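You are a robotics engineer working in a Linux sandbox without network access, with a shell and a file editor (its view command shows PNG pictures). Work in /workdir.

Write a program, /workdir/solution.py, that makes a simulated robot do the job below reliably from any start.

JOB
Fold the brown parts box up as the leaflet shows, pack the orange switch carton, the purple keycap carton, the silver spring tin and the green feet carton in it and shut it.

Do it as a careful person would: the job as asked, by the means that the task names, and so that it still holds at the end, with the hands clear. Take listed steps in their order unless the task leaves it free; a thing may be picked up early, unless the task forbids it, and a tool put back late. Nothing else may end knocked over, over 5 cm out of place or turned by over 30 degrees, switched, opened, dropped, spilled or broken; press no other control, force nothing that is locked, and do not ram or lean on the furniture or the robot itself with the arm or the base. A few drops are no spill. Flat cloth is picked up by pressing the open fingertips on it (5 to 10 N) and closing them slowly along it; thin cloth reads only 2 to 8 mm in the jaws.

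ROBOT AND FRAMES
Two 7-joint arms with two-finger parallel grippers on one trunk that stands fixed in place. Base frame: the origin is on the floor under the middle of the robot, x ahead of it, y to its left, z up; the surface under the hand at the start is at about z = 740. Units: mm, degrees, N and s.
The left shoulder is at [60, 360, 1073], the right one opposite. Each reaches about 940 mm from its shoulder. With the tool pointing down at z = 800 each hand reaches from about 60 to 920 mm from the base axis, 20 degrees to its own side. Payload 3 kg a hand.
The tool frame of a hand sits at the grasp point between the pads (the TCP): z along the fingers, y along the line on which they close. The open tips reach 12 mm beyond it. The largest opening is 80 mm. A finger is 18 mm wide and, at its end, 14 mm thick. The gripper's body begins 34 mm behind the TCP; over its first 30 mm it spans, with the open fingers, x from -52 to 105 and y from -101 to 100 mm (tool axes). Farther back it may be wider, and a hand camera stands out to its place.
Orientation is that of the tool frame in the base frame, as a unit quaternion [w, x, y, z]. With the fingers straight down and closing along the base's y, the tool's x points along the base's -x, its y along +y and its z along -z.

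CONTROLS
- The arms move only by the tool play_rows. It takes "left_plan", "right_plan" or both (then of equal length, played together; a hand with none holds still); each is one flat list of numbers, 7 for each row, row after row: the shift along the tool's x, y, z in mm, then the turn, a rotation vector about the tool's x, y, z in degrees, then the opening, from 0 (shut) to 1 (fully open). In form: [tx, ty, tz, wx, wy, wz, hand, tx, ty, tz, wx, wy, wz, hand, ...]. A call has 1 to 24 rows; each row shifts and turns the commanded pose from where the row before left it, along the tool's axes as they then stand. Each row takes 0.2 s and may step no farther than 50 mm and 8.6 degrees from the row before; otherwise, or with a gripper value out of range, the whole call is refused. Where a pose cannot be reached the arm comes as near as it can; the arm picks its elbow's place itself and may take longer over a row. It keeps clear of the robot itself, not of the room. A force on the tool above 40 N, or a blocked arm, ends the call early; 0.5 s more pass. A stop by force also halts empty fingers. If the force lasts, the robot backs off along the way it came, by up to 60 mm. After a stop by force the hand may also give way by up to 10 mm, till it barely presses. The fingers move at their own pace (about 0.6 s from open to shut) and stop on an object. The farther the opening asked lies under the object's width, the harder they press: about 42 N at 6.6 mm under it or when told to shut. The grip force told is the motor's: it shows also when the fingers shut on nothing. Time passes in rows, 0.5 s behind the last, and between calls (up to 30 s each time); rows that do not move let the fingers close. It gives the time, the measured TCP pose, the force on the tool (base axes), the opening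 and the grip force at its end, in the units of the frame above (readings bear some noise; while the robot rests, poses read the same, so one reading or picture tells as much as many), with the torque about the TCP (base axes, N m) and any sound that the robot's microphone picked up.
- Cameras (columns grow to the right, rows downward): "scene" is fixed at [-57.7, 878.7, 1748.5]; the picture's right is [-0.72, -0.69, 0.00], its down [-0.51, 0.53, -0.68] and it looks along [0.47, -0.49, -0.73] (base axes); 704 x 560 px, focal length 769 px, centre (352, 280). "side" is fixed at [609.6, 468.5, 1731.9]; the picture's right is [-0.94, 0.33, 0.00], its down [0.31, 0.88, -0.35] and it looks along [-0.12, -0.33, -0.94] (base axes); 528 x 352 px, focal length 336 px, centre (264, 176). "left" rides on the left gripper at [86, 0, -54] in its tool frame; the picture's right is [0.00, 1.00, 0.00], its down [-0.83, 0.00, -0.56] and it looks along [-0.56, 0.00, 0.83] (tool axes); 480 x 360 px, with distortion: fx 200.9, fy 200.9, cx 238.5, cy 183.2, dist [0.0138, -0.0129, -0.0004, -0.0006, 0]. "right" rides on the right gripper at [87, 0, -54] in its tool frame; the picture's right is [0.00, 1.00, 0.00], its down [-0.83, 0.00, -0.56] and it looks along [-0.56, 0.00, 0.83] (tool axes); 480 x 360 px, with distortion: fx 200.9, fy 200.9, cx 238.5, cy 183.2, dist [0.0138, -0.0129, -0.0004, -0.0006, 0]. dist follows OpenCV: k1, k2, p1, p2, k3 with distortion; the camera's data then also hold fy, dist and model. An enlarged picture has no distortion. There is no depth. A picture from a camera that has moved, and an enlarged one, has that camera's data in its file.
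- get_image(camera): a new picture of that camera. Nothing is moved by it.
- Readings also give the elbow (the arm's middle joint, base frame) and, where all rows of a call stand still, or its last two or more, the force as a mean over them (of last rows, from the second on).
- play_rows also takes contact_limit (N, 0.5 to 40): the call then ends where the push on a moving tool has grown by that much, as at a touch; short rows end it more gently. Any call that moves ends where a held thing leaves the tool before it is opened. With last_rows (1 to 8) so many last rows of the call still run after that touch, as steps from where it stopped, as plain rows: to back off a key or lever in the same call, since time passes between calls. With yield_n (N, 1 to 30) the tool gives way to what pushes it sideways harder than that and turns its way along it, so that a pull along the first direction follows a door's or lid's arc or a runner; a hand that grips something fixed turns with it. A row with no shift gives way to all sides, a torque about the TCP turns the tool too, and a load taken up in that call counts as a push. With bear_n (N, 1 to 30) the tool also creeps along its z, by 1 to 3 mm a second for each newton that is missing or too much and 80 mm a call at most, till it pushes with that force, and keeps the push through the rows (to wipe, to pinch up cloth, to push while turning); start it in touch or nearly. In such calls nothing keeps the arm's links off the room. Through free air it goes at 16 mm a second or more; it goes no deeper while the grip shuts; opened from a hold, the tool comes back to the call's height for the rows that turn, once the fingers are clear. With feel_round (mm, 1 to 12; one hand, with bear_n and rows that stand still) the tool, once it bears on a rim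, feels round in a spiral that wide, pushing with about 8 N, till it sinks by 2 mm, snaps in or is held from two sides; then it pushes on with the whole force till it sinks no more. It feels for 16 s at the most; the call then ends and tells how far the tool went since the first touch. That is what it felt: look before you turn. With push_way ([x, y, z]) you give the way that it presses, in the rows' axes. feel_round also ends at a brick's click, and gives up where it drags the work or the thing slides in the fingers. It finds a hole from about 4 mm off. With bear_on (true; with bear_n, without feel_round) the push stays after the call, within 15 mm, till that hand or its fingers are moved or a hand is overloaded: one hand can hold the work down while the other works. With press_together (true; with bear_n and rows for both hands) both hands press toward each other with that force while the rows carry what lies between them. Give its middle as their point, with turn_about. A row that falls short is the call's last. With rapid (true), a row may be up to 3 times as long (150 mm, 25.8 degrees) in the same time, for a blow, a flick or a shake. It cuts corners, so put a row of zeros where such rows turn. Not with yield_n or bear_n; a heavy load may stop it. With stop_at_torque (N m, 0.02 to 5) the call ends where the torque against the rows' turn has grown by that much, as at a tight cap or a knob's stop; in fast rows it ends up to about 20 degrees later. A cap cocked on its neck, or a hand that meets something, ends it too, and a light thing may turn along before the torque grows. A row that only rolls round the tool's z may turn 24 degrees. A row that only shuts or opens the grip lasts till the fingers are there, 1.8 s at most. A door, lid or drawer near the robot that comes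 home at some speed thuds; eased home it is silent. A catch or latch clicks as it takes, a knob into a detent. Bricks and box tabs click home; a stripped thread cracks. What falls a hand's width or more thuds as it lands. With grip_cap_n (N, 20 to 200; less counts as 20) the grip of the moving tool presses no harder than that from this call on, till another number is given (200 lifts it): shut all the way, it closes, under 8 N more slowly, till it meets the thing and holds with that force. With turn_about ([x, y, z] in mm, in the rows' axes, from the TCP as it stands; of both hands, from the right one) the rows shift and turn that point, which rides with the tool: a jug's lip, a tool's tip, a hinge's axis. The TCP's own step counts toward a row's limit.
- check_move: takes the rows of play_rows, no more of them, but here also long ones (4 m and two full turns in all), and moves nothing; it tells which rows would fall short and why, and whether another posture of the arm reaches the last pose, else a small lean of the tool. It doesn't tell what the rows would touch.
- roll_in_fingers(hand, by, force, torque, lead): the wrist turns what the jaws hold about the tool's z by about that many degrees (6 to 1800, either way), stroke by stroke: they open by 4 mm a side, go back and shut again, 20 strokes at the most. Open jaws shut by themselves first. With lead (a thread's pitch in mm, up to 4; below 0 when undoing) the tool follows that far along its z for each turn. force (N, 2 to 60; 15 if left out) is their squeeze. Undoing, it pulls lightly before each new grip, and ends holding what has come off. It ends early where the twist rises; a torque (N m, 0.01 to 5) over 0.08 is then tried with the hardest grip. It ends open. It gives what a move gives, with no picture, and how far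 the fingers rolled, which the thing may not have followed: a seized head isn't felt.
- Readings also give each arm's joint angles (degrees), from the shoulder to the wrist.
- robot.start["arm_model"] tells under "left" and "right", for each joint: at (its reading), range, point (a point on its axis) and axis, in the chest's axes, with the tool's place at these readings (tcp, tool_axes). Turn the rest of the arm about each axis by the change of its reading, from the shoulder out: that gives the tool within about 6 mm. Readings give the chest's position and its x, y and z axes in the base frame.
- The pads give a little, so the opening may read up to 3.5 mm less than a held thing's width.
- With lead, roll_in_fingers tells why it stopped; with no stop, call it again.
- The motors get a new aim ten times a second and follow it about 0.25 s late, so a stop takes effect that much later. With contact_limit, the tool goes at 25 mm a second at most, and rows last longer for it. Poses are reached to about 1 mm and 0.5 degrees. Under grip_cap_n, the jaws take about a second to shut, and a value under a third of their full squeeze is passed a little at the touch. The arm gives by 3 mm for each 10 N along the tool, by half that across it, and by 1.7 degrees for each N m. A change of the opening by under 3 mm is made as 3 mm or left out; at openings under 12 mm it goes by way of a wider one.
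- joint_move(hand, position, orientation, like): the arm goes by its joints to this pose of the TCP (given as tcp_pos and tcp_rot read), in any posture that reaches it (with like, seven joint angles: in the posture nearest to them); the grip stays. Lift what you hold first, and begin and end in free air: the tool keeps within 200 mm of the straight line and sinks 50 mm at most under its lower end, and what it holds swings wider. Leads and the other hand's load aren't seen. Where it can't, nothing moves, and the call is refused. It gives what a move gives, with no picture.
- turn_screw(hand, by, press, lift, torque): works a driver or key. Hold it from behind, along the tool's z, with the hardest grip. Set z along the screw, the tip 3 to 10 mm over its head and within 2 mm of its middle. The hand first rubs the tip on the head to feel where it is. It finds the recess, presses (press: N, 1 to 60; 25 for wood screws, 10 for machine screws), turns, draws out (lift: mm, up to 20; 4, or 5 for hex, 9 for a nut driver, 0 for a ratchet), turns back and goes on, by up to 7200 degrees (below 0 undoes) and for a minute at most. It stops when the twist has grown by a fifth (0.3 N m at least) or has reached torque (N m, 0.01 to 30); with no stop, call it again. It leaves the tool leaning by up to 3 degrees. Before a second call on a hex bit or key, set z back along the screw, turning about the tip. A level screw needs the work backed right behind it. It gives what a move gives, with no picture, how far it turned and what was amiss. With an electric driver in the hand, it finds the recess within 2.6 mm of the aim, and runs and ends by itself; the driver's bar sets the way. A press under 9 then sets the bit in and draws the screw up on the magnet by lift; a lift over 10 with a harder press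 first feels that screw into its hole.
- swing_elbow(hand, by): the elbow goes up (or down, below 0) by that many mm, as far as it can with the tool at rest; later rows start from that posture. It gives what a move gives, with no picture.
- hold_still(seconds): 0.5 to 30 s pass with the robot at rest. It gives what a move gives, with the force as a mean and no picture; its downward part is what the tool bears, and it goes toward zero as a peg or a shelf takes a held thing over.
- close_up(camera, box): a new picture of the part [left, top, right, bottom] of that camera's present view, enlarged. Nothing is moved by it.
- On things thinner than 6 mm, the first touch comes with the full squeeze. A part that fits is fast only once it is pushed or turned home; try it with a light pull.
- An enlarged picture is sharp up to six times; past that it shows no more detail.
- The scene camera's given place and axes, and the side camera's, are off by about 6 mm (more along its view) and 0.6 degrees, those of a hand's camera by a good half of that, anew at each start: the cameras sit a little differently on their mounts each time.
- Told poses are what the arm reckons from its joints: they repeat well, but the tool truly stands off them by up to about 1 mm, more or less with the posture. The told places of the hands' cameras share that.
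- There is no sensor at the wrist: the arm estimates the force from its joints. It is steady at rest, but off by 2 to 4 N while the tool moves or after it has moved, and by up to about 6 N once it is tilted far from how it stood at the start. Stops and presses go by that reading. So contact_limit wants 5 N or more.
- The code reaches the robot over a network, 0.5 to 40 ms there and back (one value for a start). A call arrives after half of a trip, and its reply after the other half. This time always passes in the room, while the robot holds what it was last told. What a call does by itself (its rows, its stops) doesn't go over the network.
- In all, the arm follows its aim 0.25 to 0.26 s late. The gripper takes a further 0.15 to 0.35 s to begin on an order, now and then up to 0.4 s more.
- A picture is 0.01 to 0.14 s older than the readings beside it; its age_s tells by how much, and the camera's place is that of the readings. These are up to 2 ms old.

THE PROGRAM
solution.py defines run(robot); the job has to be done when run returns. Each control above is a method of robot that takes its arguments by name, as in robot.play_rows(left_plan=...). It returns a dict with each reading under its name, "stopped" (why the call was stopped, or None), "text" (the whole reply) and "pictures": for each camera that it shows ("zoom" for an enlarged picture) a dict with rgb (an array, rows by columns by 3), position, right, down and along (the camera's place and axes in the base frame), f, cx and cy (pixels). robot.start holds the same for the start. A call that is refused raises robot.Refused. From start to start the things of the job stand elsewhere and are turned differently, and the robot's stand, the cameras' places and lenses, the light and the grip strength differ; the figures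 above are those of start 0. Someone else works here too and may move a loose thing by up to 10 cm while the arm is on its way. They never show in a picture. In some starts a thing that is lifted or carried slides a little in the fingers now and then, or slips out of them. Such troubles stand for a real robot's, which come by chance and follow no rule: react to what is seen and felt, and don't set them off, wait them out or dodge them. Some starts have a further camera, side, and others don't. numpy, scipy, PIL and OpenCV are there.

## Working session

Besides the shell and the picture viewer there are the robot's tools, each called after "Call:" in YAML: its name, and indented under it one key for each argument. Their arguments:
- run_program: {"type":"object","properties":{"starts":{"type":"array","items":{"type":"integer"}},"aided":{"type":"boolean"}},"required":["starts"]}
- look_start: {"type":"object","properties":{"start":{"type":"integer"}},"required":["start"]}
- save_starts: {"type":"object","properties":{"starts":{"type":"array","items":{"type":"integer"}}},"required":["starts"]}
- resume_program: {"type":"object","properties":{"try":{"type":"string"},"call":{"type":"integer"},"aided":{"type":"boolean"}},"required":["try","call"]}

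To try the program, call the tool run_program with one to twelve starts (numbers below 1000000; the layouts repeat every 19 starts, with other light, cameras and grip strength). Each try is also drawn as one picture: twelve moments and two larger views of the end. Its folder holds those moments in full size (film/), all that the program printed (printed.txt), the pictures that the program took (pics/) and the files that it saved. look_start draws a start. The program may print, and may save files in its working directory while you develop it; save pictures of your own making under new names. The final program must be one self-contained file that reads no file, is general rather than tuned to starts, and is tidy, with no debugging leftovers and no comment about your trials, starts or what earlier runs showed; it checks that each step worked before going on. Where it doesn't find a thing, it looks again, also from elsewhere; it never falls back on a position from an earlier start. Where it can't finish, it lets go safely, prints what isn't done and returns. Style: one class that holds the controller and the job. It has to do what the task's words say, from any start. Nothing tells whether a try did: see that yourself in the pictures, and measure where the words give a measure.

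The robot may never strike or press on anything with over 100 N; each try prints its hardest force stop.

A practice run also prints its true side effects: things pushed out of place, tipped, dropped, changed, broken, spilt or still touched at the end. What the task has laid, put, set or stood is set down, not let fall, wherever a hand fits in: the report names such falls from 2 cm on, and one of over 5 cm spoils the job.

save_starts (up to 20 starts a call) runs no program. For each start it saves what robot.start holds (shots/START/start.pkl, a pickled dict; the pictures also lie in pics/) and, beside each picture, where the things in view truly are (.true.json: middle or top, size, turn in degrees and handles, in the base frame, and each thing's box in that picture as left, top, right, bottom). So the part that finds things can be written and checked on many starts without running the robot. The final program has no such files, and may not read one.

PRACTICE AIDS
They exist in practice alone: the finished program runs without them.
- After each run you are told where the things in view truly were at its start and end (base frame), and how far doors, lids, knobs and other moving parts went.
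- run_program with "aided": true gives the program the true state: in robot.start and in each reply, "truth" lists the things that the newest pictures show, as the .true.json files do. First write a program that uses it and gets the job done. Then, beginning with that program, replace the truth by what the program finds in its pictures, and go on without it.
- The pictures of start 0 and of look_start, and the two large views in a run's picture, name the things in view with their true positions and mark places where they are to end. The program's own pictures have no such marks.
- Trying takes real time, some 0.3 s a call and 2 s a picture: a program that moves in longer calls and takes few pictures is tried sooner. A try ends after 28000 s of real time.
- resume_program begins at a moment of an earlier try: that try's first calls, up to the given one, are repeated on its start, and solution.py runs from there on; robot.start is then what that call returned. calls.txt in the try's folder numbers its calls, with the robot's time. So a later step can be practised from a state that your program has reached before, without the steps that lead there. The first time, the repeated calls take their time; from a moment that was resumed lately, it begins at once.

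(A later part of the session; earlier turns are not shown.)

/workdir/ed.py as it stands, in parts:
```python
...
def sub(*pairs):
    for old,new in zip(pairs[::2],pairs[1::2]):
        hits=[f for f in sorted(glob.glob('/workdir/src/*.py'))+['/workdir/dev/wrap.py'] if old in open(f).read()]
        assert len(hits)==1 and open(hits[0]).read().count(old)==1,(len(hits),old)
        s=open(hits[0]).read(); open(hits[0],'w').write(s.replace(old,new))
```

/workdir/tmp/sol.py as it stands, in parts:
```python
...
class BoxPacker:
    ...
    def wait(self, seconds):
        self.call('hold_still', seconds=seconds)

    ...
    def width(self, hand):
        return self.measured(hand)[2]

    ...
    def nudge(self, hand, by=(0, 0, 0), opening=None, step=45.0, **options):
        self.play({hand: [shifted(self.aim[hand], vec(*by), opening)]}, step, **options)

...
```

```bash
cd /workdir && cat src/e_fold.py
```

```text
    # ---------------------------------------------------------------- holding and moving the box

    @staticmethod
    def reach(hand, pose):
        """How far the wrist is from the shoulder in a base-frame pose; the arm is straight at 719."""
        along = pose[1][:, 2]
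        back = vec(60, 360 * HANDS[hand], 1073) - pose[0] + WRIST * along
        return np.hypot(np.linalg.norm(np.cross(back, along)) - 88, back @ along)

    def strain(self, hand, pose, nearest=250):
        """How near a base-frame pose comes to the limits of the arm; over 0 it is hardly within them."""
        reach = self.reach(hand, pose)
        return max(reach - 700, nearest - reach, 3 * (abs(self.wrist(hand, pose)[2]) - 155))

    def pin(self, hand, pose):
        self.approach(hand, pose)
        self.move(hand, [shifted(pose, 4 * Z)])
        free = self.force(hand)[2]
        self.move(hand, [shifted(pose, -0.5 * Z)], 1)
        self.move(hand, [shifted(pose, -9 * Z)], 2)
        push = max(self.force(hand)[2] - free, 10)
        self.nudge(hand, -Z * np.clip(9 * (23 / push - 1), 0, 5), step=2)

    def unpin(self, hand, height=88):
        self.nudge(hand, (self.lag(hand)[2] + 5) * Z, step=3)
        self.rise(hand, height)

    @staticmethod
    def on_side(s, tilt, y=0, lean=0, camera=270):
        """The pose that pinches the side wall at s, which stands at the angle `tilt`."""
        out, up = 25 * circle(tilt)
        return tip((s * (96.5 + out), y, CARD / 2 + up), rot(Y, s * (90 - tilt)) @ tool(camera, 90, lean), 0)

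    @staticmethod
    def on_front(camera=0):
        return tip((0, -58.2, 27), tool(camera), 0)

    def pinch(self, hand, pose, thickness=CARD, opening=48, press=0):
        """Come down along the fingers round a wall, grip it and press it down by `press`."""
        back = shifted(pose, -35 * pose[1][:, 2], opening)
        self.approach(hand, back)
        self.move(hand, [back, shifted(pose, 0, opening)], 25)
        self.move(hand, [pose])
        if not max(0.6, thickness - 4) < self.width(hand) < thickness + 4:
            raise Setback('the fingers missed the card')
        if press:
            self.move(hand, [shifted(pose, -press * Z)], 1.5)

    def unpinch(self, hand, opening=40, press=0):
        if press:
            self.nudge(hand, press * Z)
        self.nudge(hand, opening=opening)
        self.nudge(hand, -40 * self.aim[hand][1][:, 2])
        self.rise(hand)

    def is_at(self, place):
        return np.abs(self.box[:2] - place[:2]).max() < 15 and abs(wrap(self.box[2] - place[2])) < 6

    def slide(self, place, grips, thickness):
        """Slide the box toward a place by the (hand, pose) that gets it farthest, clear of leaflet and tray."""
        middle = vec(0, 45, 0)
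        a, b = self.at(middle), self.at(middle, place)
        stations = []
        for t in np.linspace(0, 1, 31):
            yaw = self.box[2] + t * wrap(place[2] - self.box[2])
            box = vec(*(a + (b - a) * t - rot(Z, yaw) @ middle)[:2], yaw)
            corners = np.vstack(self.panels(box, self.angle))
            dodge = vec(min(0, self.leaflet - corners[:, 0].max()), max(0, self.tray + 12 - corners[:, 1].min()), 0)
            stations.append(box + dodge * min(1, 6 * t))

        def within_reach(grip):
            hand, pose = grip
            return list(itertools.takewhile(lambda box: self.strain(hand, self.to_base(pose, box)) < 0, stations))

        hand, pose = grip = max(grips, key=lambda grip: len(within_reach(grip)))
        way = within_reach(grip)
        if len(way) < 2:
            raise Impasse('the box is out of reach')
        self.stand_aside(other(hand))
        self.pinch(hand, pose, thickness)
        self.play({hand: [self.to_base(shifted(pose, 3 * Z), box) for box in way]}, 15)
        self.box = way[-1]
        self.unpinch(hand, press=-3)

    def slide_by_side(self, place):
        sides = [(name, s) for name, s in (('left', -1), ('right', 1)) if self.angle[f'{name} side'] > 60]
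        self.slide(place, [(hand, self.on_side(s, self.angle[f'{name} side'], camera=camera))
                           for name, s in sides for hand in (name, other(name)) for camera in (270, 90)], CARD)

    def slide_by_front(self, place):
        self.slide(place, [(hand, self.on_front(camera)) for hand in ('right', 'left') for camera in (0, 180)], 10)

    # ---------------------------------------------------------------- folding

    def stand_up(self, names):
        """Raise and crease one of these flat panels, with the hands in the roles that give them most room."""
        role = next((role for role in self.roles(names) if self.can_play(self.rehearsal(role))), None)
        if role is None:
            raise Impasse(f'the arms cannot get at the {" or the ".join(names)}')
        self.tried.append(role)
        holder = other(role.worker)
        self.stand_aside(holder)
        self.hover(role.worker, self.waiting(role), 130)
        if self.angle[role.name] < 28:
            self.pin(holder, self.pinning(role, 68))
            self.angle[role.name] = 42
            self.lift_edge(role)
            self.unpin(holder, 30)
        self.pin(holder, self.pinning(role, 30))
        self.angle[role.name] = 81 if 'side' in role.name else 90
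        self.crease(role)
        self.unpin(holder)

    def roles(self, names):
        """The ways to raise these panels, the best first. The holder can only slant while nothing stands."""
        stances = [(0, 0)]
        if max(self.angle.values()) < 60:
            stances += [(slant, y) for slant in (60, -60) for y in (0, 35, -35)]
        roles = [Role(name, worker, camera, slant, y if 'side' in name else 182) for name in names
                 for worker in HANDS for camera in (270, 90) for slant, y in stances]
        roles = [role for role in roles if not role.slant or abs(self.pinning(role, 68)[0][1]) < 40]
        return sorted(roles, key=self.room, reverse=True)

    def rehearsal(self, role):
        """The chief poses of raising a panel in order, each with its hand."""
        worker, holder = role.worker, other(role.worker)
        moves = [(holder, self.to_box(self.aside(holder))), (worker, shifted(self.waiting(role), 118 * Z))]
        if self.angle[role.name] < 28:
            clear = shifted(self.on_edge(role, role.length + 45, 0), 76 * Z)
            moves += [(holder, shifted(self.pinning(role, 68), 70 * Z)), (holder, self.pinning(role, 68)),
                      (worker, clear), (worker, self.on_edge(role, role.length + 6, 0)),
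                      (worker, self.on_edge(role, 0, 45, 6, 44)), (worker, clear)]
        return moves + [(holder, self.pinning(role, 30)), (worker, shifted(self.beside(role, 10), 56 * Z)),
                        (worker, self.beside(role)), (worker, self.on_face(role, 160)),
                        (worker, shifted(self.on_face(role, 75), 40 * Z))]

    def room(self, role):
        """How well a role suits: arms apart and well within their limits, a free table, not tried in vain."""
        moves = [(hand, self.to_base(pose)) for hand, pose in self.rehearsal(role)]
        last = dict(moves[:-1])
        arms = [np.linspace((60, 360 * side), (last[hand][0] - WRIST * last[hand][1][:, 2])[:2], 20)
                for hand, side in HANDS.items()]
        apart = np.linalg.norm(arms[0][:, None] - arms[1], axis=2).min()
        strain = max(self.strain(hand, pose, 330) for hand, pose in moves)
        landing = self.at(self.on_edge(role, role.length + 60, 0)[0])
        crowded = max(0, self.edge + 10 - landing[0], self.tray + 15 - landing[1], landing[0] + 60 - self.leaflet)
        repeats = sum(1 + (tried[:2] == role[:2]) + (tried == role) for tried in self.tried if tried.name == role.name)
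        return (apart - 3 * max(0, strain) - 0.1 * max(strain, -100) - 10 * crowded + 2 * self.angle[role.name]
                - 25 * repeats - 0.3 * abs(role.slant) - 0.3 * abs(role.y) - 0.1 * abs(self.wrist(*moves[1])[2]))

    def waiting(self, role):
        return tip((role.sign * 195, role.y, 0), tool(role.camera if self.angle[role.name] < 28 else role.outward), OPEN)

    @staticmethod
    def pinning(role, x):
        """The pose in which the holder's fingertips touch the flat card, x from its middle on the far side."""
        away = role.outward + 180 + role.slant
        y = min(role.y, 170) if x < 50 else role.y
        spot = vec(-role.sign * (55 if role.slant else x), y + 30 * heading(away)[1], CARD + 2.2)
        return tip(spot, tool(away, away, 15), 48)

    @staticmethod
    def on_edge(role, out, up, lean=2.5, opening=OPEN):
        """The pose in which the worker's outer pad is so far out from the panel's crease and so high."""
        return pad(role.crease + vec(role.sign * out, 0, up), tool(role.camera, role.outward, lean), opening, role.outward)

    @staticmethod
    def on_face(role, angle):
        """The pose in which the worker's shut fingers push on the outside of the panel at this angle."""
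        out, (c, n) = heading(role.outward), circle(angle)
        spot = role.crease + vec(0, 4, CARD / 2) + (37 if 'side' in role.name else 31) * (c * out + n * Z)
        return against(spot, n * out - c * Z, tool(role.outward, role.outward, 15))

    @staticmethod
    def beside(role, off=0):
        """The pose in which the worker's shut fingers stand just under the edge of the half-raised panel."""
        spot = role.crease + vec(role.sign * (role.length + 2 + off), 4, CARD / 2 + 0.4 * role.length)
        return against(spot, heading(role.outward), tool(role.outward, role.outward, 15))

    def lift_edge(self, role):
        """Press a pad against the edge of a flat panel and carry the edge up round its crease, twice."""
        hand, s, length, at = role.worker, role.sign, role.length, partial(self.on_edge, role)

        def arc(radius, angles, **how):
            return [at(radius * circle(a)[0], table + radius * circle(a)[1], **how) for a in angles]

        self.hover(hand, at(length + 45, 0))
        self.move(hand, [at(length + 6, 15), at(length + 6, 5)])
        self.move(hand, [at(length + 6, -1.5)], 1)
        table = self.lag(hand)[2] - 1.5
        radius = length - 4.5
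        self.move(hand, [at(length + 6, table - 1), at(radius, table - 1)], 1)
        radius -= np.clip(1.3 * (4.8 - s * self.lag(hand)[0]), 0, 4)
        self.move(hand, [at(radius, table + up) for up in (-1, -1, 1, 3)] + arc(radius, range(8, 41, 4)), 5)
        narrow = {'lean': 6, 'opening': 44}
        self.move(hand, [at(length + 7, 30)] + [at(length + 7, up, **narrow) for up in (30, 30, 8)], 8)
        radius = length - 5.5
        self.move(hand, [at(length + 6, table + 3, **narrow)], 3)
        for _ in range(4):
            self.move(hand, [at(radius, table + 3, **narrow)], 2)
            if s * self.lag(hand)[0] > 1.2:
                break
            self.box[:2] = self.at(-2 * s * X)[:2]
        self.move(hand, arc(radius, range(8, 81, 4), **narrow), 3)
        self.wait(4)
        self.move(hand, arc(radius + 3, (70, 60, 50), **narrow) + [at(length + 5, 0.7 * length, **narrow)], 8)
        self.hover(hand, at(length + 45, 0, opening=0))

    def crease(self, role):
        """Push a raised panel well past upright and hold it there, so that it springs back to upright."""
        hand, peak = role.worker, 140 if 'side' in role.name else 154
        self.hover(hand, self.beside(role, 10))
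        self.move(hand, [shifted(self.beside(role, 10), 25 * Z), self.beside(role)])
        self.move(hand, [self.on_face(role, angle) for angle in np.linspace(38, peak, 16)], 6)
        self.wait(7)
        self.move(hand, [self.on_face(role, angle) for angle in np.linspace(peak, 75, 10)], 10)
        self.rise(hand)

    def fold_ears(self, side):
        """Pinch each ear of a side and turn it in round its crease, while the other hand holds the other side."""
        s, holder = -HANDS[side], other(side)
        c, n = circle(83)
        up, inward = vec(s * c, 0, n), vec(-s * n, 0, c)

        def at(t, angle, opening=0, back=0):
            along = t * Y * circle(angle)[0] + inward * circle(angle)[1]
            R = np.column_stack([-along, np.cross(up, along), -up])
            return tip(vec(s * 96.5, t * 58, CARD / 2) + 39 * along + (32 + back) * up, R, opening)

        self.pinch(holder, self.on_side(-s, 77), press=3)
        for t, name in ((-1, f'{side} front ear'), (1, f'{side} back ear')):
            start = self.angle[name]
            if start < 65:
                self.pinch(side, at(t, start), opening=32)
                self.angle[name] = 85
                self.move(side, [at(t, a) for a in np.linspace(start, 145, 19)[1:]])
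                self.wait(8)
                self.move(side, [at(t, a) for a in np.linspace(145, 85, 9)[1:]])
                self.unpinch(side, 28)
        self.unpinch(holder, press=3)

    def start_front_wall(self):
        """Tip the box over its front crease for a while, so that the front wall stands up a little after."""
        pose = self.on_side(1, 88, lean=20)
        crease = PANELS['front wall'][1]
        way = [(crease + rot(X, a) @ (pose[0] - crease), rot(X, a) @ pose[1], 0) for a in np.linspace(0, 59, 13)]
        self.pinch('right', pose)
        self.angle['front wall'] = 30
        self.move('right', way[1:], 20)
        self.wait(8)
        self.move('right', way[-2::-1], 20)
        self.unpinch('right')

    @staticmethod
    def astride(y, z, opening, lean=0):
        """The pose with a finger on each side of the front wall and the inner pad's end at (y, z)."""
        return pad((50, y, z), tool(0, 270, lean), opening, 90)

    def rolling(self, total, wall, off=0, opening=None):
        """The pose in which a pad bears on the inner wall when the three front creases add up to `total`."""
        def way(angle):
            return circle(180 - angle)

        radius = np.interp(total, [28, 60, 100, 130, 160, 190, 215, 270], [26, 33, 36, 32, 31, 34, 39, 41])
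        lean, normal = np.interp(total, [190, 250], [25, 0]), -way(total + 90)
        y, z = (vec(-61.5, 1.5) + 49.3 * way(wall) + 6.7 * way((wall + total) / 2) + radius * way(total)
                + normal * (off + 1.5 + max(0, -13.5 * circle(lean) @ normal)))
        return self.astride(y, z, opening or (48 if total < 190 else min(48, (y + 65) / circle(lean)[0])), lean)

    def lock_front_wall(self):
        """Roll front wall, wall top and inner wall over the ears with one finger, then press the tabs home."""
        wall = self.angle['front wall']
        bent = min(wall + self.angle['wall top'] + self.angle['inner wall'], 225)
        if bent < 55:
            wall = bent = 28
            entry = [self.astride(y, 32, 48, 25) for y in (-180, -160)]
        else:
            entry = [self.rolling(bent, wall, off, 68) for off in (25, 12, 3)]
        totals = np.arange(max(bent, 40), 246, 5)
        upright = np.clip(bent + 2 * (89 - wall), bent + 10, max(200, bent + 20))
        walls = 89 - (89 - wall) * np.clip((upright - totals) / (upright - bent), 0, 1) ** 1.35
        self.pinch('left', self.on_side(-1, 88, y=10, lean=30), press=3)
        self.approach('right', entry[0], 88 if bent < 55 else 100)
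        self.angle.update(LOCKED)
        self.move('right', entry, 45 if bent < 55 else 10)
        self.move('right', list(map(self.rolling, totals, walls)), 5, may_lose=True)
        if any(self.press_tabs() for _ in range(3)):
            self.locked = LOCKED
            self.move('right', [self.astride(-44, 14, 28)], 4, may_lose=True)
        else:
            self.move('right', [self.rolling(total, 89, 12, OPEN) for total in range(245, 184, -15)], 8, may_lose=True)
        self.unpinch('left', press=3)
        self.hover('left', self.to_box(self.lookout('left')))
        self.rise('right')

    def press_tabs(self):
        """Squeeze the double wall upright, ease the grip so that the pads can slide, and bear down on its top."""
        self.clicks = 0
        for spot in ((-40, 9, 26), (-43, 6, 22), (-58, 4, 0)):
            self.move('right', [self.astride(*spot)] * 4, 3, may_lose=True)
        self.nudge('right', opening=max(0, self.width('right') - 1.2), may_lose=True)
        for _ in range(8):
            self.nudge('right', -2 * Z, step=1, may_lose=True)
            if self.force('right')[2] > 26:
                break
        return self.clicks > 0

    @staticmethod
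    def on_lid(back, lid, along=113):
        """The point so far along the lid when back wall and lid are folded by these angles."""
        return vec(0, *(vec(61.5, 1.5) + 49 * circle(back) + along * circle(back + lid)))

    def crease_flap(self):
        """Tip the box so that the flap is in the air, take it between the fingers and turn it over."""
        grip, nose = self.on_front(), vec(0, -63, 0)

        def tipped(t, point):
            return nose + rot(X, 50 * t) @ (point - nose) + 75 * min(1, 1.3 * t) * Z

        def carry(t):
            return tipped(t, grip[0]), rot(X, 50 * t) @ grip[1], 0

        def bite(t, lid, flap, opening=0, back=0, span=161):
            crease = tipped(t, vec(-45, 61.5, 1.5)) + span * vec(0, *circle(lid))
            return tip(crease + (24 + back) * vec(0, *circle(flap)), tool(180, 90, 90 - flap), opening)

        lid = 47.5 + self.angle['back wall'] + 0.7 * self.angle['lid']
        flap = 47 + sum(self.angle[name] for name in ('back wall', 'lid', 'lid flap'))
        self.stand_aside('left')
        self.pinch('right', grip, 10, 40)
        self.angle.update({'back wall': 11, 'lid': 7, 'lid flap': 60})
        self.move('right', [carry(t) for t in np.linspace(0, 1, 12)[1:]], 20)
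        way = np.linspace(1, 0, 14)[1:]
        self.hover('left', bite(1, lid, flap, OPEN, 70, 162), 330)
        self.move('left', [bite(1, lid, flap, OPEN, back, 162) for back in (70, 0)], 20)
        self.move('left', [bite(1, lid, flap, span=162)])
        if self.width('left') < 0.6:
            self.move('left', [bite(1, lid, flap, OPEN, back, 162) for back in (0, 0, 0, 70)])
            self.stand_aside('left')
            self.move('right', [carry(t) for t in way], 20)
            raise Setback('the fingers missed the flap')
        self.play({'right': [self.to_base(carry(t)) for t in way],
                   'left': [self.to_base(bite(t, 62 + (lid - 62) * t, 90 + (flap - 90) * t)) for t in way]}, 48)
        self.wait(4)
        self.move('left', [bite(0, a, np.interp(a, [8, 25], [115, 90])) for a in np.linspace(58, 8, 14)])
        self.wait(5)
        self.move('left', [bite(0, a, np.interp(a, [8, 16], [115, 80])) for a in np.linspace(9, 16, 6)])
        self.unpinch('left')
        self.unpinch('right')

    def fold(self):
        def standing(*names, least):
            return lambda: all(self.angle[name] > least for name in names)

        def bring(place, slide):
            self.achieve('slide the box into place', lambda: self.is_at(place), lambda: slide(place))

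        sides = ['left side', 'right side']
        place = vec(min(max(490, self.edge + 175), self.leaflet - 265), max(200, self.tray + 180), -90)
        self.achieve('raise a side', lambda: max(self.angle[name] for name in sides) > 70,
                     lambda: self.stand_up(sides), 6)
        for name in sides:
            bring(place, self.slide_by_side)
            self.achieve(f'raise the {name}', standing(name, least=70), lambda: self.stand_up([name]))
        for side in HANDS:
            bring(place, self.slide_by_side)
            self.achieve(f'fold the {side} ears in', standing(f'{side} front ear', f'{side} back ear', least=64),
                         lambda: self.fold_ears(side))
        self.achieve('start the front wall', standing('front wall', least=22), self.start_front_wall)
        bring(place, self.slide_by_side)
        self.achieve('lock the front wall', lambda: self.locked, self.lock_front_wall)
        for name in ('left lid wing', 'right lid wing'):
            bring(vec(max(455, self.edge + 85), max(180, self.tray + 175), -90), self.slide_by_front)
            self.achieve(f'raise the {name}', standing(name, least=84), lambda: self.stand_up([name]))
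        bring(vec(max(500, self.edge + 140), max(150, self.tray + 135), -25), self.slide_by_front)
        self.achieve('crease the flap', standing('lid flap', least=40), self.crease_flap)
```

```bash
cd /workdir && cat src/f_pack.py src/g_shut.py; cat dev/wrap.py; cat vt.py; cat m.sh r.sh lg.sh l1.sh ed.py
```

```text
    # ---------------------------------------------------------------- packing

    def find_part(self, name):
        """Look for a part from two sides: on the tray, then in the box and round about."""
        for spot in (self.tray_middle, self.box[:2], (420, -60), (650, -60), (420, -300), (650, -300)):
            views = []
            for camera in (270, 180):
                self.travel({'right': (vec(*spot, TABLE + 210) + 70 * heading(camera), tool(camera), OPEN)}, 130)
                views.append(self.photograph('right'))
            place = self.search_part(views, name, vec(*spot))
            if place is not None:
                return place
        raise Impasse(f'the {name} was not found')

    def pick(self, name):
        """Come down on a part, looking again on the way, and grip it. Gives the pose of the grip."""
        width = PARTS[name].size[1]
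        place = self.find_part(name)
        camera = wrap(2 * place[2], 540) / 2 if PARTS[name].hues else 270

        def grip(up=0.0, opening=min(OPEN, width + 18)):
            turn = wrap(2 * (place[2] - camera)) / 2 if PARTS[name].hues else 0
            return tip((*place[:2], place[3] + 9 + up), tool(camera + turn), opening)

        for up in (85, 30):
            self.travel({'right': grip(up)}, 0)
            self.play({'right': [grip(up)]})
            place = self.fit_part([self.photograph('right')], name, place)
            if place is None:
                raise Setback(f'the {name} has moved')
        self.play({'right': [grip(30)]})
        self.play({'right': [grip()]}, 5, contact_limit=10)
        self.play({'right': [grip(opening=0)]})
        if not width - 5 < self.width('right') < width + 2:
            raise Setback(f'the fingers missed the {name}')
        return grip(opening=0)

    def set_down(self, pose):
        """Lower the held part to a base-frame pose and leave it there."""
        self.play({'right': [shifted(pose, 40 * Z)]}, 25)
        self.play({'right': [shifted(pose, 6 * Z)]}, 5, contact_limit=8)
        self.play({'right': [shifted(pose, -Z)]}, 2)
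        self.nudge('right', opening=self.width('right') + 8)
        self.rise('right', 100)

    def pack(self, name):
        part = PARTS[name]
        self.stand_aside('left')
        grip = self.pick(name)
        goal = tip((*part.place, CARD + 9), tool(part.turn), 0)
        try:
            self.approach('right', goal, 92)
            if self.width('right') < part.size[1] - 5:
                raise Setback(f'the {name} has slipped out')
            self.set_down(self.to_base(goal))
        except Setback:
            if part.size[1] - 5 < self.width('right') < part.size[1] + 2:
                self.travel({'right': grip}, 92)
                self.set_down(grip)
            raise
        place = vec(*self.at((*part.place, 0))[:2], self.box[2] + part.turn, TABLE + CARD)
        self.nudge('right', opening=OPEN)
        seen = self.fit_part([self.photograph('right')], name, place)
        if seen is None or np.linalg.norm(seen[:2] - place[:2]) > 8:
            raise Setback(f'the {name} does not lie in its place')
        self.packed.add(name)

    # ---------------------------------------------------------------- shutting

    def behind_lid(self, back, lid, along=55, lean=55, depth=3, opening=OPEN):
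        """The pose in which the fingertips push on the outside of the lid, so far along it."""
        R, normal = tool(270, 90, lean), vec(0, *circle(back + lid - 90))
        clear = CARD / 2 - depth + max(0, 17.5 * R[:, 0] @ normal)
        return tip(self.on_lid(back, lid, along) - 22 * X + clear * normal, R, opening, x=8.75)

    def before_flap(self, lid, flap, off=1.5):
        """The pose in which the edge of a pad touches the outside of the flap, with the back wall up."""
        angle = 89.5 + lid + flap
        y, z = self.on_lid(89.5, lid)[1:] + 33 * circle(angle) + off * circle(angle - 90)
        return self.flap_finger(y, max(z, 62))

    @staticmethod
    def flap_finger(y, z):
        return pad((52, y, z), tool(0, 270, 30), 56, 270)

    def raise_lid(self):
        """Hold the front wall down and push back wall and lid over from behind, till the flap hangs over the box."""
        def on_wall(y, z):
            return tip((97, y, z), tool(270, 270, 45), OPEN, x=8.75)

        stations = np.array([(0, 0, 92, 45), (30, 10, 92, 50), (55, 14, 92, 55), (78, 16, 80, 55),
                             (88, 24, 62, 55), (89, 40, 55, 55), (89, 52, 55, 55)])
        back, lid = self.angle['back wall'], self.angle['lid']
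        way = [[np.interp(total, stations[:, :2].sum(1), column) for column in stations.T]
               for total in np.arange(141, min(back + lid, 135), -5)[::-1]]
        entry = self.behind_lid(back, lid, *way[0][2:], depth=-8, opening=32)
        entry = shifted(entry, Z * max(0, 24 - entry[0][2]))
        self.approach('right', on_wall(-58, 62), 130)
        self.move('right', [on_wall(-58, 62), on_wall(-58, 54)], 20)
        self.move('right', [on_wall(-58, 45)], 1.5)
        self.hover('left', shifted(entry, 80 * Y), 200)
        self.angle.update({'back wall': 89.5, 'lid': 90, 'lid flap': 90})
        self.move('left', [shifted(entry, 80 * Y)])
        self.move('left', [entry], 10)
        self.move('left', [self.behind_lid(*station, depth=2, opening=32) for station in way], 12)
        self.move('right', [on_wall(-58, 56), on_wall(-105, 58), on_wall(-140, 100)], 10)

    def shut(self):
        """Bring the lid down while a finger steers the flap in behind the front wall."""
        self.raise_lid()
        self.move('right', [self.flap_finger(-150, 140)])
        self.move('left', [self.behind_lid(89.5, lid) for lid in (56, 60)], 6)
        self.move('right', [self.before_flap(61.5, 60, off) for off in (25, 6)], 15)
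        self.move('right', [self.before_flap(61.5, flap) for flap in range(60, 121, 5)], 4)
        way = np.linspace(0, 1, 7)[1:]
        self.play({'right': [self.to_base(self.before_flap(61.5 + 9 * t, 120 - 3 * t)) for t in way],
                   'left': [self.to_base(self.behind_lid(89.5, 60 + 9 * t)) for t in way]}, 6)
        self.move('left', [self.behind_lid(89.5, lid, lean=lean) for lid, lean in ((72, 53), (74, 51))], 4)
        self.entered = self.lag('left')
        self.move('right', [self.flap_finger(*spot) for spot in ((-48, 62), (-62, 68), (-90, 110), (-160, 140))], 8)
        for lid, lean in ((80, 42), (84, 38), (88, 35), (90, 35)):
            self.move('left', [self.behind_lid(89.5, lid, lean=lean)], 4)
            if self.lag('left')[2] > 9:
                raise Setback('the flap did not go in')
        self.wait(8)
        self.nudge('left', 20 * Z, step=2)
        self.rise('left', 130)

    # ---------------------------------------------------------------- the job

    def is_shut(self):
        return self.angle['back wall'] > 80 and self.angle['back wall'] + self.angle['lid'] > 174

    def steps(self):
        def checked(what, done, work, tries):
            return what, lambda: self.achieve(what, done, work, tries)

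        return [('find the blank', self.survey), ('fold the box', self.fold),
                *(checked(f'pack the {name}', partial(self.packed.__contains__, name), partial(self.pack, name), 6)
                  for name in PARTS),
                checked('shut the lid', self.is_shut, self.shut, 5)]

    def do_job(self):
        steps = self.steps()
        for k, (_, step) in enumerate(steps):
            try:
                step()
            except (Setback, Impasse) as why:
                self.let_go()
                print(f'Stopped: {why}. Not done: {", ".join(what for what, _ in steps[k:])}.')
                return
        print('The box is folded, packed and shut.')


def run(robot):
    BoxPacker(robot).do_job()


# ---- development wrapper
import builtins, pickle, sys, traceback
np.set_printoptions(precision=1, suppress=True, linewidth=200)
LOG = open('log.txt', 'w'); TRACE = open('trace.pkl', 'wb')
def print(*a): builtins.print(f'#{D.n if D else 0}', *a, file=LOG, flush=True)
D = None
def short(n): return ''.join(w[0] for w in n.split()) if ' ' in n else n
class Dev(BoxPacker):
    keys = (); n = 0; k = 0; carrying = None; step = ''
    def pick(s, name):
        s.carrying = None; r = super().pick(name); s.carrying = name; return r
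    def achieve(s, what, *a, **k):
        s.step = what; super().achieve(what, *a, **k)
    def call(s, control, **a):
        s.n += 1; r = super().call(control, **a)
        if r.get('heard'): print('HEARD', r['heard'])
        odd = [k for k in r if k not in s.robot.start and k not in ('heard', 'truth', 'stopped') and k not in s.keys and control != 'check_move']
        odd = [k for k in odd if 'joints allow' not in k and 'mean' not in k and k != 'taken']
        if odd: s.keys = (*s.keys, *odd); print('KEY', [(k, str(r[k])[:150]) for k in odd])
        f = sys._getframe(1); who = []
        while f: who.append(f.f_code.co_name); f = f.f_back
        pickle.dump(dict(n=s.n, control=control, args=a, who=[w for w in who if w not in ('call', 'play', 'move', 'nudge', 'travel')][:3], aim=dict(s.aim), box=s.box,
                         reply={k: v for k, v in r.items() if k not in ('pictures', 'truth', 'text')}, text=r['text'][:1500] if control != 'get_image' else ''), TRACE); TRACE.flush()
        if control == 'get_image':
            for t in r.get('truth', []):
                name = t['name'].replace('brown parts box ', ''); old = s.T.get(name)
                if old and 'now' not in t and 'brown' not in t['name'] and np.linalg.norm(vec(*t['centre']) - old['centre']) > 12 and (t['name'] != s.carrying or t.get('tilt', 0) > 3): print('MOVED', name[:6], vec(*old['centre']), vec(*t['centre']), t.get('yaw'), t.get('tilt'))
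                s.T[name] = t
        return r
    def true_box(s):
        b = s.T.get('brown parts box')
        if not b: return vec(0, 0, 0), {}
        return vec(*b['centre'][:2], b['yaw']), {n: s.T[n]['now'] for n in CREASES if n in s.T}
    def photograph(s, hand):
        v = super().photograph(hand); s.k += 1; s.last_k = s.k
        keep = {k: (v[k].round().astype('u1') if k == 'rgb' else v[k]) for k in ('hand', 'K', 'eye', 'axes', 'rgb', 'hidden')}
        pickle.dump((keep, s.T, s.state()), open(f'v{s.k:03d}.pkl', 'wb'))
        return v
    def state(s): return {k: v for k, v in vars(s).items() if k not in ('robot', 'readings', 'T', 'tried')}
    def report(s, t):
        b, a = s.true_box(); e = s.box - b; e[2] = wrap(e[2])
        ch = [f"{short(n)}={a[n]:.0f}" + (f"/{s.angle[n]:.0f}" if abs(a[n] - s.angle[n]) > 5 else '') for n in a if abs(a[n] - s.shown.get(n, 0)) > 6 or abs(a[n] - s.angle[n]) > 10]
        s.shown = {**s.shown, **a}
        odd = np.abs(e).max() > 3 or s.tal[0] < .8 * s.tal[1]
        print(f"v{s.k} {short(s.step or t)} {s.box.round().astype(int).tolist()}".replace(', ', ','), f'ERR {e} {s.tal}' if odd else '', *ch)
    def fit_box(s, *a, **k):
        r = super().fit_box(*a, **k); s.tal = r[2]; s.fitted = r[0]; return r
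    def survey(s):
        super().survey(); s.report('survey'); pickle.dump({k: getattr(s, k) for k in KEEP}, open(f's{s.n}.pkl', 'wb')); print('table', s.edge, s.leaflet, s.tray, s.tray_middle)
    def inspect(s, *a):
        super().inspect(*a); s.report('insp')
        pickle.dump({k: getattr(s, k) for k in KEEP}, open(f's{s.n}.pkl', 'wb'))
    def approach(s, hand, *a, **k):
        u = s.untouched; s.fitted = s.box
        try: super().approach(hand, *a, **k)
        finally:
            d = s.fitted - s.box if u else 0
            if u and (s.tal[0] < .6 * s.tal[1] or np.linalg.norm(d) > 2.7): print('  appr', hand[0], f'v{s.k}', d, s.tal)
    def pinch(s, hand, *a, **k):
        try: super().pinch(hand, *a, **k)
        finally:
            if VERB: print('  pinch', hand[0], s.width(hand), s.lag(hand))
    def lift_edge(s, r):
        print('  lift', r.worker[0], short(r.name), *r[2:]) if len(s.tried) < 2 or [t.name for t in s.tried].count(r.name) > 1 or r.worker not in r.name else 0; super().lift_edge(r)
    def play(s, ways, *a, **k):
        super().play(ways, *a, **k)
        for h in ways:
            if VERB > 1:
                T = {x['name'].replace('brown parts box ', ''): x for c in CAMS for x in s.robot.get_image(camera=c).get('truth', [])}
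                b = T.get('brown parts box')
                print(h[0], s.to_box(s.aim[h])[0] + TIP * s.to_box(s.aim[h])[1][:, 2], 'lag', s.lag(h), s.width(h), *[f"{short(n)}={T[n]['now']:.1f}" for n in WATCH if n in T], tabpos(T), *([vec(*b['centre'], b['yaw'], b['tilt']).astype(int)] if b and BOX else []))
            p, R, _ = s.measured(h); e = np.linalg.norm(rotvec(R.T @ s.aim[h][1])); d = p - s.aim[h][0]
            if e > 2.5 or np.linalg.norm(d[:2]) > 7 or not -5 < d[2] < 14: print('  OFF', h[0], sys._getframe(2).f_code.co_name, d, f'{e:.1f}')
KEEP = ('box', 'angle', 'mount', 'white', 'edge', 'leaflet', 'tray', 'tray_middle', 'packed', 'locked', 'aim')
def tabpos(T):
    if not all(n in T and n in WATCH for n in ('front wall', 'wall top', 'inner wall')): return ''
    a = np.cumsum([T[n]['now'] for n in ('front wall', 'wall top', 'inner wall')])
    return 'tab %.2f %.2f' % tuple(vec(-61.5, 1.5) + sum(l * circle(180 - x) for l, x in zip((49.3, 6.7, 48.3), a)))
BOX = 0; VERB = 0; CAMS = (); WATCH = ()
def verb(watch=(), cams=('right',)): globals().update(VERB=2, WATCH=watch, CAMS=cams if watch else ())
def start(robot, state=None):
    global D
    D = Dev(robot); D.T = {}; D.shown = {}; D.tal = (1, 1)
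    if state: vars(D).update(pickle.loads(__import__('base64').b64decode(state))); D.tried = []
    return D
def peek(d, t=''):
    r = d.robot.get_image(camera='scene'); T = {x['name'].replace('brown parts box ', ''): x for x in r.get('truth', [])}
    b = T.get('brown parts box', {})
    print('PEEK', t, b.get('centre'), b.get('yaw'), b.get('tilt'), *[f"{short(n)}={T[n]['now']:.0f}" for n in ('back wall', 'lid', 'lid flap', 'left lid wing', 'right lid wing') if n in T])

def true_part(s, name):
    t = s.T.get(name)
    return vec(*t['centre'][:2], t['yaw'] + (0 if name[0] == 'o' else 90), t['foot_top_z'][0]), t.get('tilt')
def fit_part(s, views, name, place):
    r = BoxPacker.fit_part(s, views, name, place)
    if name in s.T:
        t, tilt = true_part(s, name); e = (vec(*place) if r is None else r) - t; e[2] = wrap(2 * e[2]) / 2 * (name[0] != 's')
        if r is None or np.abs(e).max() > 2.5 or tilt: print(f'  part {name[:3]} v{s.k}', 'NONE' if r is None else '', e, *s.part_quality, f'tilt {tilt}' if tilt else '')
    return r
Dev.fit_part = fit_part
"""offline vision test helpers"""
import json,glob,pickle,numpy as np,cv2,time
np.set_printoptions(precision=1,suppress=True,linewidth=200)
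exec(''.join(open(f).read() for f in sorted(glob.glob('src/*.py'))))
class Fake:
    class Refused(Exception): pass
    def __init__(s,st): s.start=st
    def get_image(s,camera): return s.start
def draw(b,v,solids,scale=2,cover=None):
    im=cv2.resize(v['rgb'].clip(0,255).astype('u1')[...,::-1].copy(),None,fx=scale,fy=scale,interpolation=cv2.INTER_CUBIC)
    im[cv2.resize(v['hidden'].astype('u1'),None,fx=scale,fy=scale)>0]//=2
    sp,n=b.outline(v,solids,v.get('cover',v['hidden'])); px=b.project(v,sp@np.vstack(solids)); m=b.edges(v[cover or 'plain'],px,n,3)
    for p,e in zip(px,m): cv2.circle(im,tuple(np.round(((p+.5)*scale-.5)*8).astype(int)),10,(0,255,0) if abs(e)<1.5 else (0,0,255),-1,shift=3)
    return im
from tools_montage import montage
class B2(BoxPacker):
    def __init__(s): pass
def load(run,k):
    d=glob.glob(f'runs/{run:03d}_start*')[0] if isinstance(run,int) else 'runs/%03d_start%d'%run
    v,T,st=pickle.load(open(f'{d}/v{k:03d}.pkl','rb')); b=B2(); vars(b).update(st); v['rgb']=v['rgb'].astype('f4'); b.T=T
    b.classify(v); return b,v
def truth(b):
    t=b.T['brown parts box']; return vec(*t['centre'][:2],t['yaw']),{n:b.T[n]['now'] for n in CREASES if n in b.T}
def show(run,ks,cols=2,sc=.75,fit=True):
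    ims=[]
    for k in ks:
        b,v=load(run,k)
        if fit: b.box,a,t=b.fit_box([v],(1,1,.3),(5,3,3)); b.angle.update(a)
        ims.append(draw(b,v,b.panels(b.box,b.angle)))
    montage(ims,'tmp/a.png',cols,sc,list(ks))
def crop_part(b,v,solid,sc=5,r=42):
    c=b.project(v,solid.mean(0)).round().astype(int); P=100
    a=draw(b,v,[solid],sc,'ground'); a=cv2.copyMakeBorder(a,*[P*sc]*4,0)[(c[1]+P-r)*sc:(c[1]+P+r)*sc,(c[0]+P-r)*sc:(c[0]+P+r)*sc]
    g=cv2.resize((255*v['ground']).clip(0,255).astype('u1'),None,fx=sc,fy=sc,interpolation=0); g=cv2.copyMakeBorder(g,*[P*sc]*4,0)[(c[1]+P-r)*sc:(c[1]+P+r)*sc,(c[0]+P-r)*sc:(c[0]+P+r)*sc]
    return np.hstack([a,cv2.cvtColor(g,cv2.COLOR_GRAY2BGR)])
_fit=BoxPacker.fit
def fit(s,*a,**k):
    r=_fit(s,*a,**k); s.last_fit=r[0]; return r
BoxPacker.fit=fit
#!/bin/bash
# m.sh "python body of run()"  -> dev build
cat src/*.py dev/wrap.py > solution.py; printf 'def run(robot):\n    %s\n' "$1" >> solution.py; python3 -m py_compile solution.py
#!/bin/bash
# r.sh run call|vN "body" -> dev build resuming with saved state
cat src/*.py dev/wrap.py > solution.py; printf 'STATE = "%s"\ndef run(robot):\n    d=start(robot, STATE)\n    %s\n' "$(python3 st.py $1 $2)" "$3" >> solution.py; python3 -m py_compile solution.py
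#!/bin/bash
for d in $(ls -d runs/* | sort -t/ -k2 -n | tail -${1:-1}); do echo "== $d"; cut -c1-${2:-150} $d/log.txt | tr '\n' '|' | sed 's/  */ /g'; echo; tail -3 $d/printed.txt | cut -c1-200; done
#!/bin/bash
d=runs/$(ls runs | tail -1); sed 's/  */ /g; s/\[ /[/g; s/\. / /g; s/\.\]/]/g' $d/log.txt | cut -c1-${1:-170}; tail -3 $d/printed.txt | cut -c1-200
import glob
def sub(*pairs):
    for old,new in zip(pairs[::2],pairs[1::2]):
        hits=[f for f in sorted(glob.glob('/workdir/src/*.py'))+['/workdir/dev/wrap.py'] if old in open(f).read()]
        assert len(hits)==1 and open(hits[0]).read().count(old)==1,(len(hits),old)
        s=open(hits[0]).read(); open(hits[0],'w').write(s.replace(old,new))
```

```bash
cd /workdir && cp -r src src_backup_090 && cat > tmp/e1.py <<'EOF'
from ed import sub
sub("""        self.nudge('right', opening=max(0, self.width('right') - 1.2), may_lose=True)
""","""        self.wait(1)
        if self.width('right') > 11:
            return False
        self.nudge('right', opening=max(0, min(self.width('right'), 9.4) - 1.3), may_lose=True)
""")
EOF
PYTHONPATH=$PYTHONPATH:. python3 tmp/e1.py; cat tmp/touch2.py; grep -n "lift " runs/090_start*/log.txt | cut -c1-100
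```

```text
import sys; sys.path[:0]=['.','dev','tmp']
from tr import *; import kin
from sol import *
from scipy.spatial import cKDTree
A={h:kin.Arm(kin.ARM[h]) for h in kin.ARM}
def sph(h,q,o):
    t,R,P,Ax=A[h].fk(q); w=P[5]; f=t-207*R[:,2]; a=-Ax[5]; fa=Ax[4]*np.sign((P[3]-w)@Ax[4])
    C=[(w+(f-w)*k,48) for k in(0,.5,1)]+[(w+a*k,48) for k in(30,55,82)]+[(w+a*(95-.12*k)+fa*k,32) for k in range(30,220,30)]+[(w+fa*k+a*max(0,(300-k)*.5),56) for k in(220,260,300,340)]+[(t-k*R[:,2],45) for k in(150,180,240)]
    return kin.handpts(o)@R.T+t,np.array([c for c,r in C]),np.array([r for c,r in C])
def gap(ql,ol,qr,orr):
    L,Rr=sph('left',ql,ol),sph('right',qr,orr)
    D=np.linalg.norm(L[1][:,None]-Rr[1],axis=2)-L[2][:,None]-Rr[2]
    return int(D.min()),int((cKDTree(Rr[0]).query(L[1])[0]-L[2]).min()),int((cKDTree(L[0]).query(Rr[1])[0]-Rr[2]).min()),int(cKDTree(L[0]).query(Rr[0])[0].min())
def g(r): return gap(r['left_joint angles'],r['left_gripper_width']/80,r['right_joint angles'],r['right_gripper_width']/80)
if __name__=='__main__':
  import glob
  for d in sorted(glob.glob(f'runs/{sys.argv[1]}*')):
    T=[c for c in trace(d[5:]) if 'left_joint angles' in c['reply']]
    G=[(min(g(c['reply'])),c['n'],c['who'][0],g(c['reply']),[k[-5:] for k in c['reply'] if 'leant' in k]) for c in T if np.linalg.norm(np.subtract(c['reply']['left_tcp_pos'],c['reply']['right_tcp_pos']))<330]
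    best={}
    for x in sorted(G): best.setdefault((x[2],x[1]//40),x)
    print(d[9:],*['%d %s %s%s'%(x[1],x[2],x[3],x[4] or '') for x in list(best.values())[:4]],sep=' | ')
runs/090_start11/log.txt:3:#25   lift l rs 90 60 0
runs/090_start12/log.txt:3:#25   lift l rs 90 60 0
runs/090_start13/log.txt:3:#34   lift r rs 270 60 35
runs/090_start18/log.txt:3:#25   lift l ls 270 60 0
runs/090_start2/log.txt:3:#33   lift l rs 90 60 0
runs/090_start2/log.txt:16:#76   lift r rs 270 -60 -35
runs/090_start5/log.txt:3:#26   lift l ls 270 -60 0
runs/090_start6/log.txt:3:#25   lift l rs 90 60 0
runs/090_start8/log.txt:3:#31   lift r rs 270 60 0
```

```bash
cd /workdir && grep -n "part \|KEY\|moved" runs/090_start*/log.txt | cut -c1-200; ls runs | tail -30 | tr '\n' ' '; du -sh runs; df -h /workdir | tail -1; nproc
```

```text
runs/090_start12/log.txt:4:#28 KEY [('the left forearm leant on something, up to 7 N', '')]
runs/090_start12/log.txt:5:#29 KEY [('the left forearm leant on something, up to 6 N', '')]
runs/090_start12/log.txt:20:#384   part ora v58 NONE [-16.5  -8.    5.   -1. ] 62 116 0.39 
runs/090_start12/log.txt:21:#384   part ora v58 NONE [ 98.5 252.   15.   -1. ] 0 9 0.0 
runs/090_start12/log.txt:22:#384   part ora v58 NONE [ 98.5 252.   15.   -1. ] 0 9 0.0 
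runs/090_start12/log.txt:23:#388   part ora v60 NONE [-16.5  24.5   5.   -1. ] 35 58 0.37 
runs/090_start12/log.txt:24:#388   part ora v60 NONE [ 83.5 567.   15.   -1. ] 0 0 0.0 
runs/090_start12/log.txt:25:#388   part ora v60 NONE [ 83.5 567.   15.   -1. ] 0 0 0.0 
runs/090_start12/log.txt:26:#392   part ora v62 NONE [-24.    9.5  25.   -1. ] 27 103 0.39 
runs/090_start12/log.txt:27:#392   part ora v62 NONE [  3.5 357.   15.   -1. ] 6 8 0.0 
runs/090_start12/log.txt:28:#392   part ora v62 NONE [  3.5 357.   15.   -1. ] 6 8 0.0 
runs/090_start13/log.txt:21:#435   part pur v69 NONE [-12.6 -25.8  -1.2  -0.8] 12 50 0.63 
runs/090_start13/log.txt:22:#435 pack the purple keycap carton: the purple keycap carton has moved
runs/090_start13/log.txt:24:#449   part pur v73  [ 0.6  0.9 -0.5 -2.8] 100 100 0.9 
runs/090_start13/log.txt:25:#452   part pur v74  [ 0.3  2.5 -0.4 -2.7] 52 52 0.98 
runs/090_start13/log.txt:26:#455   part pur v75 NONE [ 0.3  2.5 -0.4 -2.7] 39 52 0.89 
runs/090_start13/log.txt:27:#455 pack the purple keycap carton: the purple keycap carton has moved
runs/090_start13/log.txt:29:#488   part pur v84  [-2.8  0.6 -0.6 -0. ] 33 33 0.98 
runs/090_start13/log.txt:31:#501   part sil v89  [-2.6  0.5 -0.  -1.8] 36 36 0.97 
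runs/090_start18/log.txt:19:#404   part ora v58 NONE [ -5. -20.  33.  -1.] 27 116 0.33 
runs/090_start18/log.txt:20:#404   part ora v58 NONE [152.5  60.   73.   -1. ] 0 4 0.0 
runs/090_start18/log.txt:21:#404   part ora v58 NONE [152.5  60.   73.   -1. ] 0 4 0.0 
runs/090_start18/log.txt:22:#408   part ora v60  [-9.8 17.3 -1.  -1.5] 40 50 0.42 
runs/090_start18/log.txt:23:#411   part ora v61 NONE [-9.8 17.3 -1.  -1.5] 38 56 0.86 
runs/090_start18/log.txt:24:#411 pack the orange switch carton: the orange switch carton has moved
runs/090_start2/log.txt:4:#37 KEY [('the left forearm leant on something, up to 13 N', '')]
runs/090_start2/log.txt:6:#38 KEY [('the left forearm leant on something, up to 21 N', '')]
runs/090_start2/log.txt:8:#39 KEY [('the left forearm leant on something, up to 8 N', '')]
runs/090_start2/log.txt:35:#501 KEY [('stopped in row 4 (right hand)', 'the held thing left the tool; the commanded pose is now the measured one')]
runs/090_start2/log.txt:39:#515   part sil v86 NONE [13.   3.5  0.   8. ] 35 72 0.31 tilt 85
runs/090_start2/log.txt:40:#515   part sil v86 NONE [283. 181.   0.   8.] 32 65 0.7 tilt 85
runs/090_start2/log.txt:41:#515   part sil v86 NONE [273. 141.   0.   8.] 38 72 0.79 tilt 85
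runs/090_start2/log.txt:42:#519   part sil v88 NONE [ 18. 346.   0.   8.] 5 44 0.59 tilt 85
runs/090_start2/log.txt:43:#519   part sil v88 NONE [-272.  176.    0.    8.] 9 72 0.44 tilt 85
runs/090_start2/log.txt:44:#519   part sil v88 NONE [-234.5  241.     0.     8. ] 7 72 0.64 tilt 85
runs/090_start2/log.txt:45:#523   part sil v90 NONE [-304.5   31.     0.     8. ] 12 72 0.51 tilt 85
runs/090_start2/log.txt:46:#523   part sil v90 NONE [-309.5   -6.5    0.     8. ] 19 72 0.42 tilt 85
runs/090_start2/log.txt:47:#523   part sil v90 NONE [25.5 -4.   0.   8. ] 28 72 0.27 tilt 85
runs/090_start2/log.txt:48:#527   part sil v92 NONE [5.5 1.  0.  8. ] 33 72 0.36 tilt 85
runs/090_start2/log.txt:49:#527   part sil v92 NONE [-59.5 138.5   0.    8. ] 19 72 0.43 tilt 85
runs/090_start2/log.txt:50:#527   part sil v92 NONE [308.  268.5   0.    8. ] 20 33 0.97 tilt 85
runs/090_start2/log.txt:51:#531   part sil v94 NONE [-302.  -151.5    0.     8. ] 12 72 0.59 tilt 85
runs/090_start2/log.txt:52:#531   part sil v94 NONE [-139.5   68.5    0.     8. ] 11 72 0.56 tilt 85
runs/090_start2/log.txt:53:#531   part sil v94 NONE [58. 21.  0.  8.] 12 36 0.83 tilt 85
runs/090_start2/log.txt:54:#535   part sil v96 NONE [ 5.5 13.5  0.   8. ] 23 72 0.38 tilt 85
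runs/090_start2/log.txt:55:#535   part sil v96 NONE [ -29.5 -229.     0.     8. ] 15 72 0.65 tilt 85
runs/090_start2/log.txt:56:#535   part sil v96 NONE [ -77. -154.    0.    8.] 7 72 0.37 tilt 85
runs/090_start5/log.txt:18:#385   part ora v58 NONE [ -5.5  -7.5 -25.   -1. ] 48 116 0.58 
runs/090_start5/log.txt:19:#385   part ora v58 NONE [277.  85.  65.  -1.] 7 41 0.0 
runs/090_start5/log.txt:20:#385   part ora v58 NONE [277.  85.  65.  -1.] 7 41 0.0 
runs/090_start5/log.txt:21:#389   part ora v60 NONE [-13.   17.5  -5.   -1. ] 27 56 0.26 
runs/090_start5/log.txt:22:#389   part ora v60 NONE [157. 460.  65.  -1.] 0 0 0.0 
runs/090_start5/log.txt:23:#389   part ora v60 NONE [157. 460.  65.  -1.] 0 0 0.0 
runs/090_start5/log.txt:24:#393   part ora v62 NONE [-28.  -5. -35.  -1.] 25 112 0.27 
runs/090_start5/log.txt:25:#393   part ora v62 NONE [ 34.5 247.5  65.   -1. ] 0 4 0.0 
runs/090_start5/log.txt:26:#393   part ora v62 NONE [ 34.5 247.5  65.   -1. ] 0 4 0.0 
073_start9 074_start9 075_start9 076_start9 077_start9 078_start15 079_start15 080_start15 081_start1 082_start1 083_start0 083_start10 083_start2 083_start3 083_start5 083_start9 084_start0 085_start0 086_start0 087_start2 088_start2 089_start2 090_start11 090_start12 090_start13 090_start18 090_start2 090_start5 090_start6 090_start8 2.1G	runs
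/dev/vda        252G  3.6G   78G   5% /
2
```

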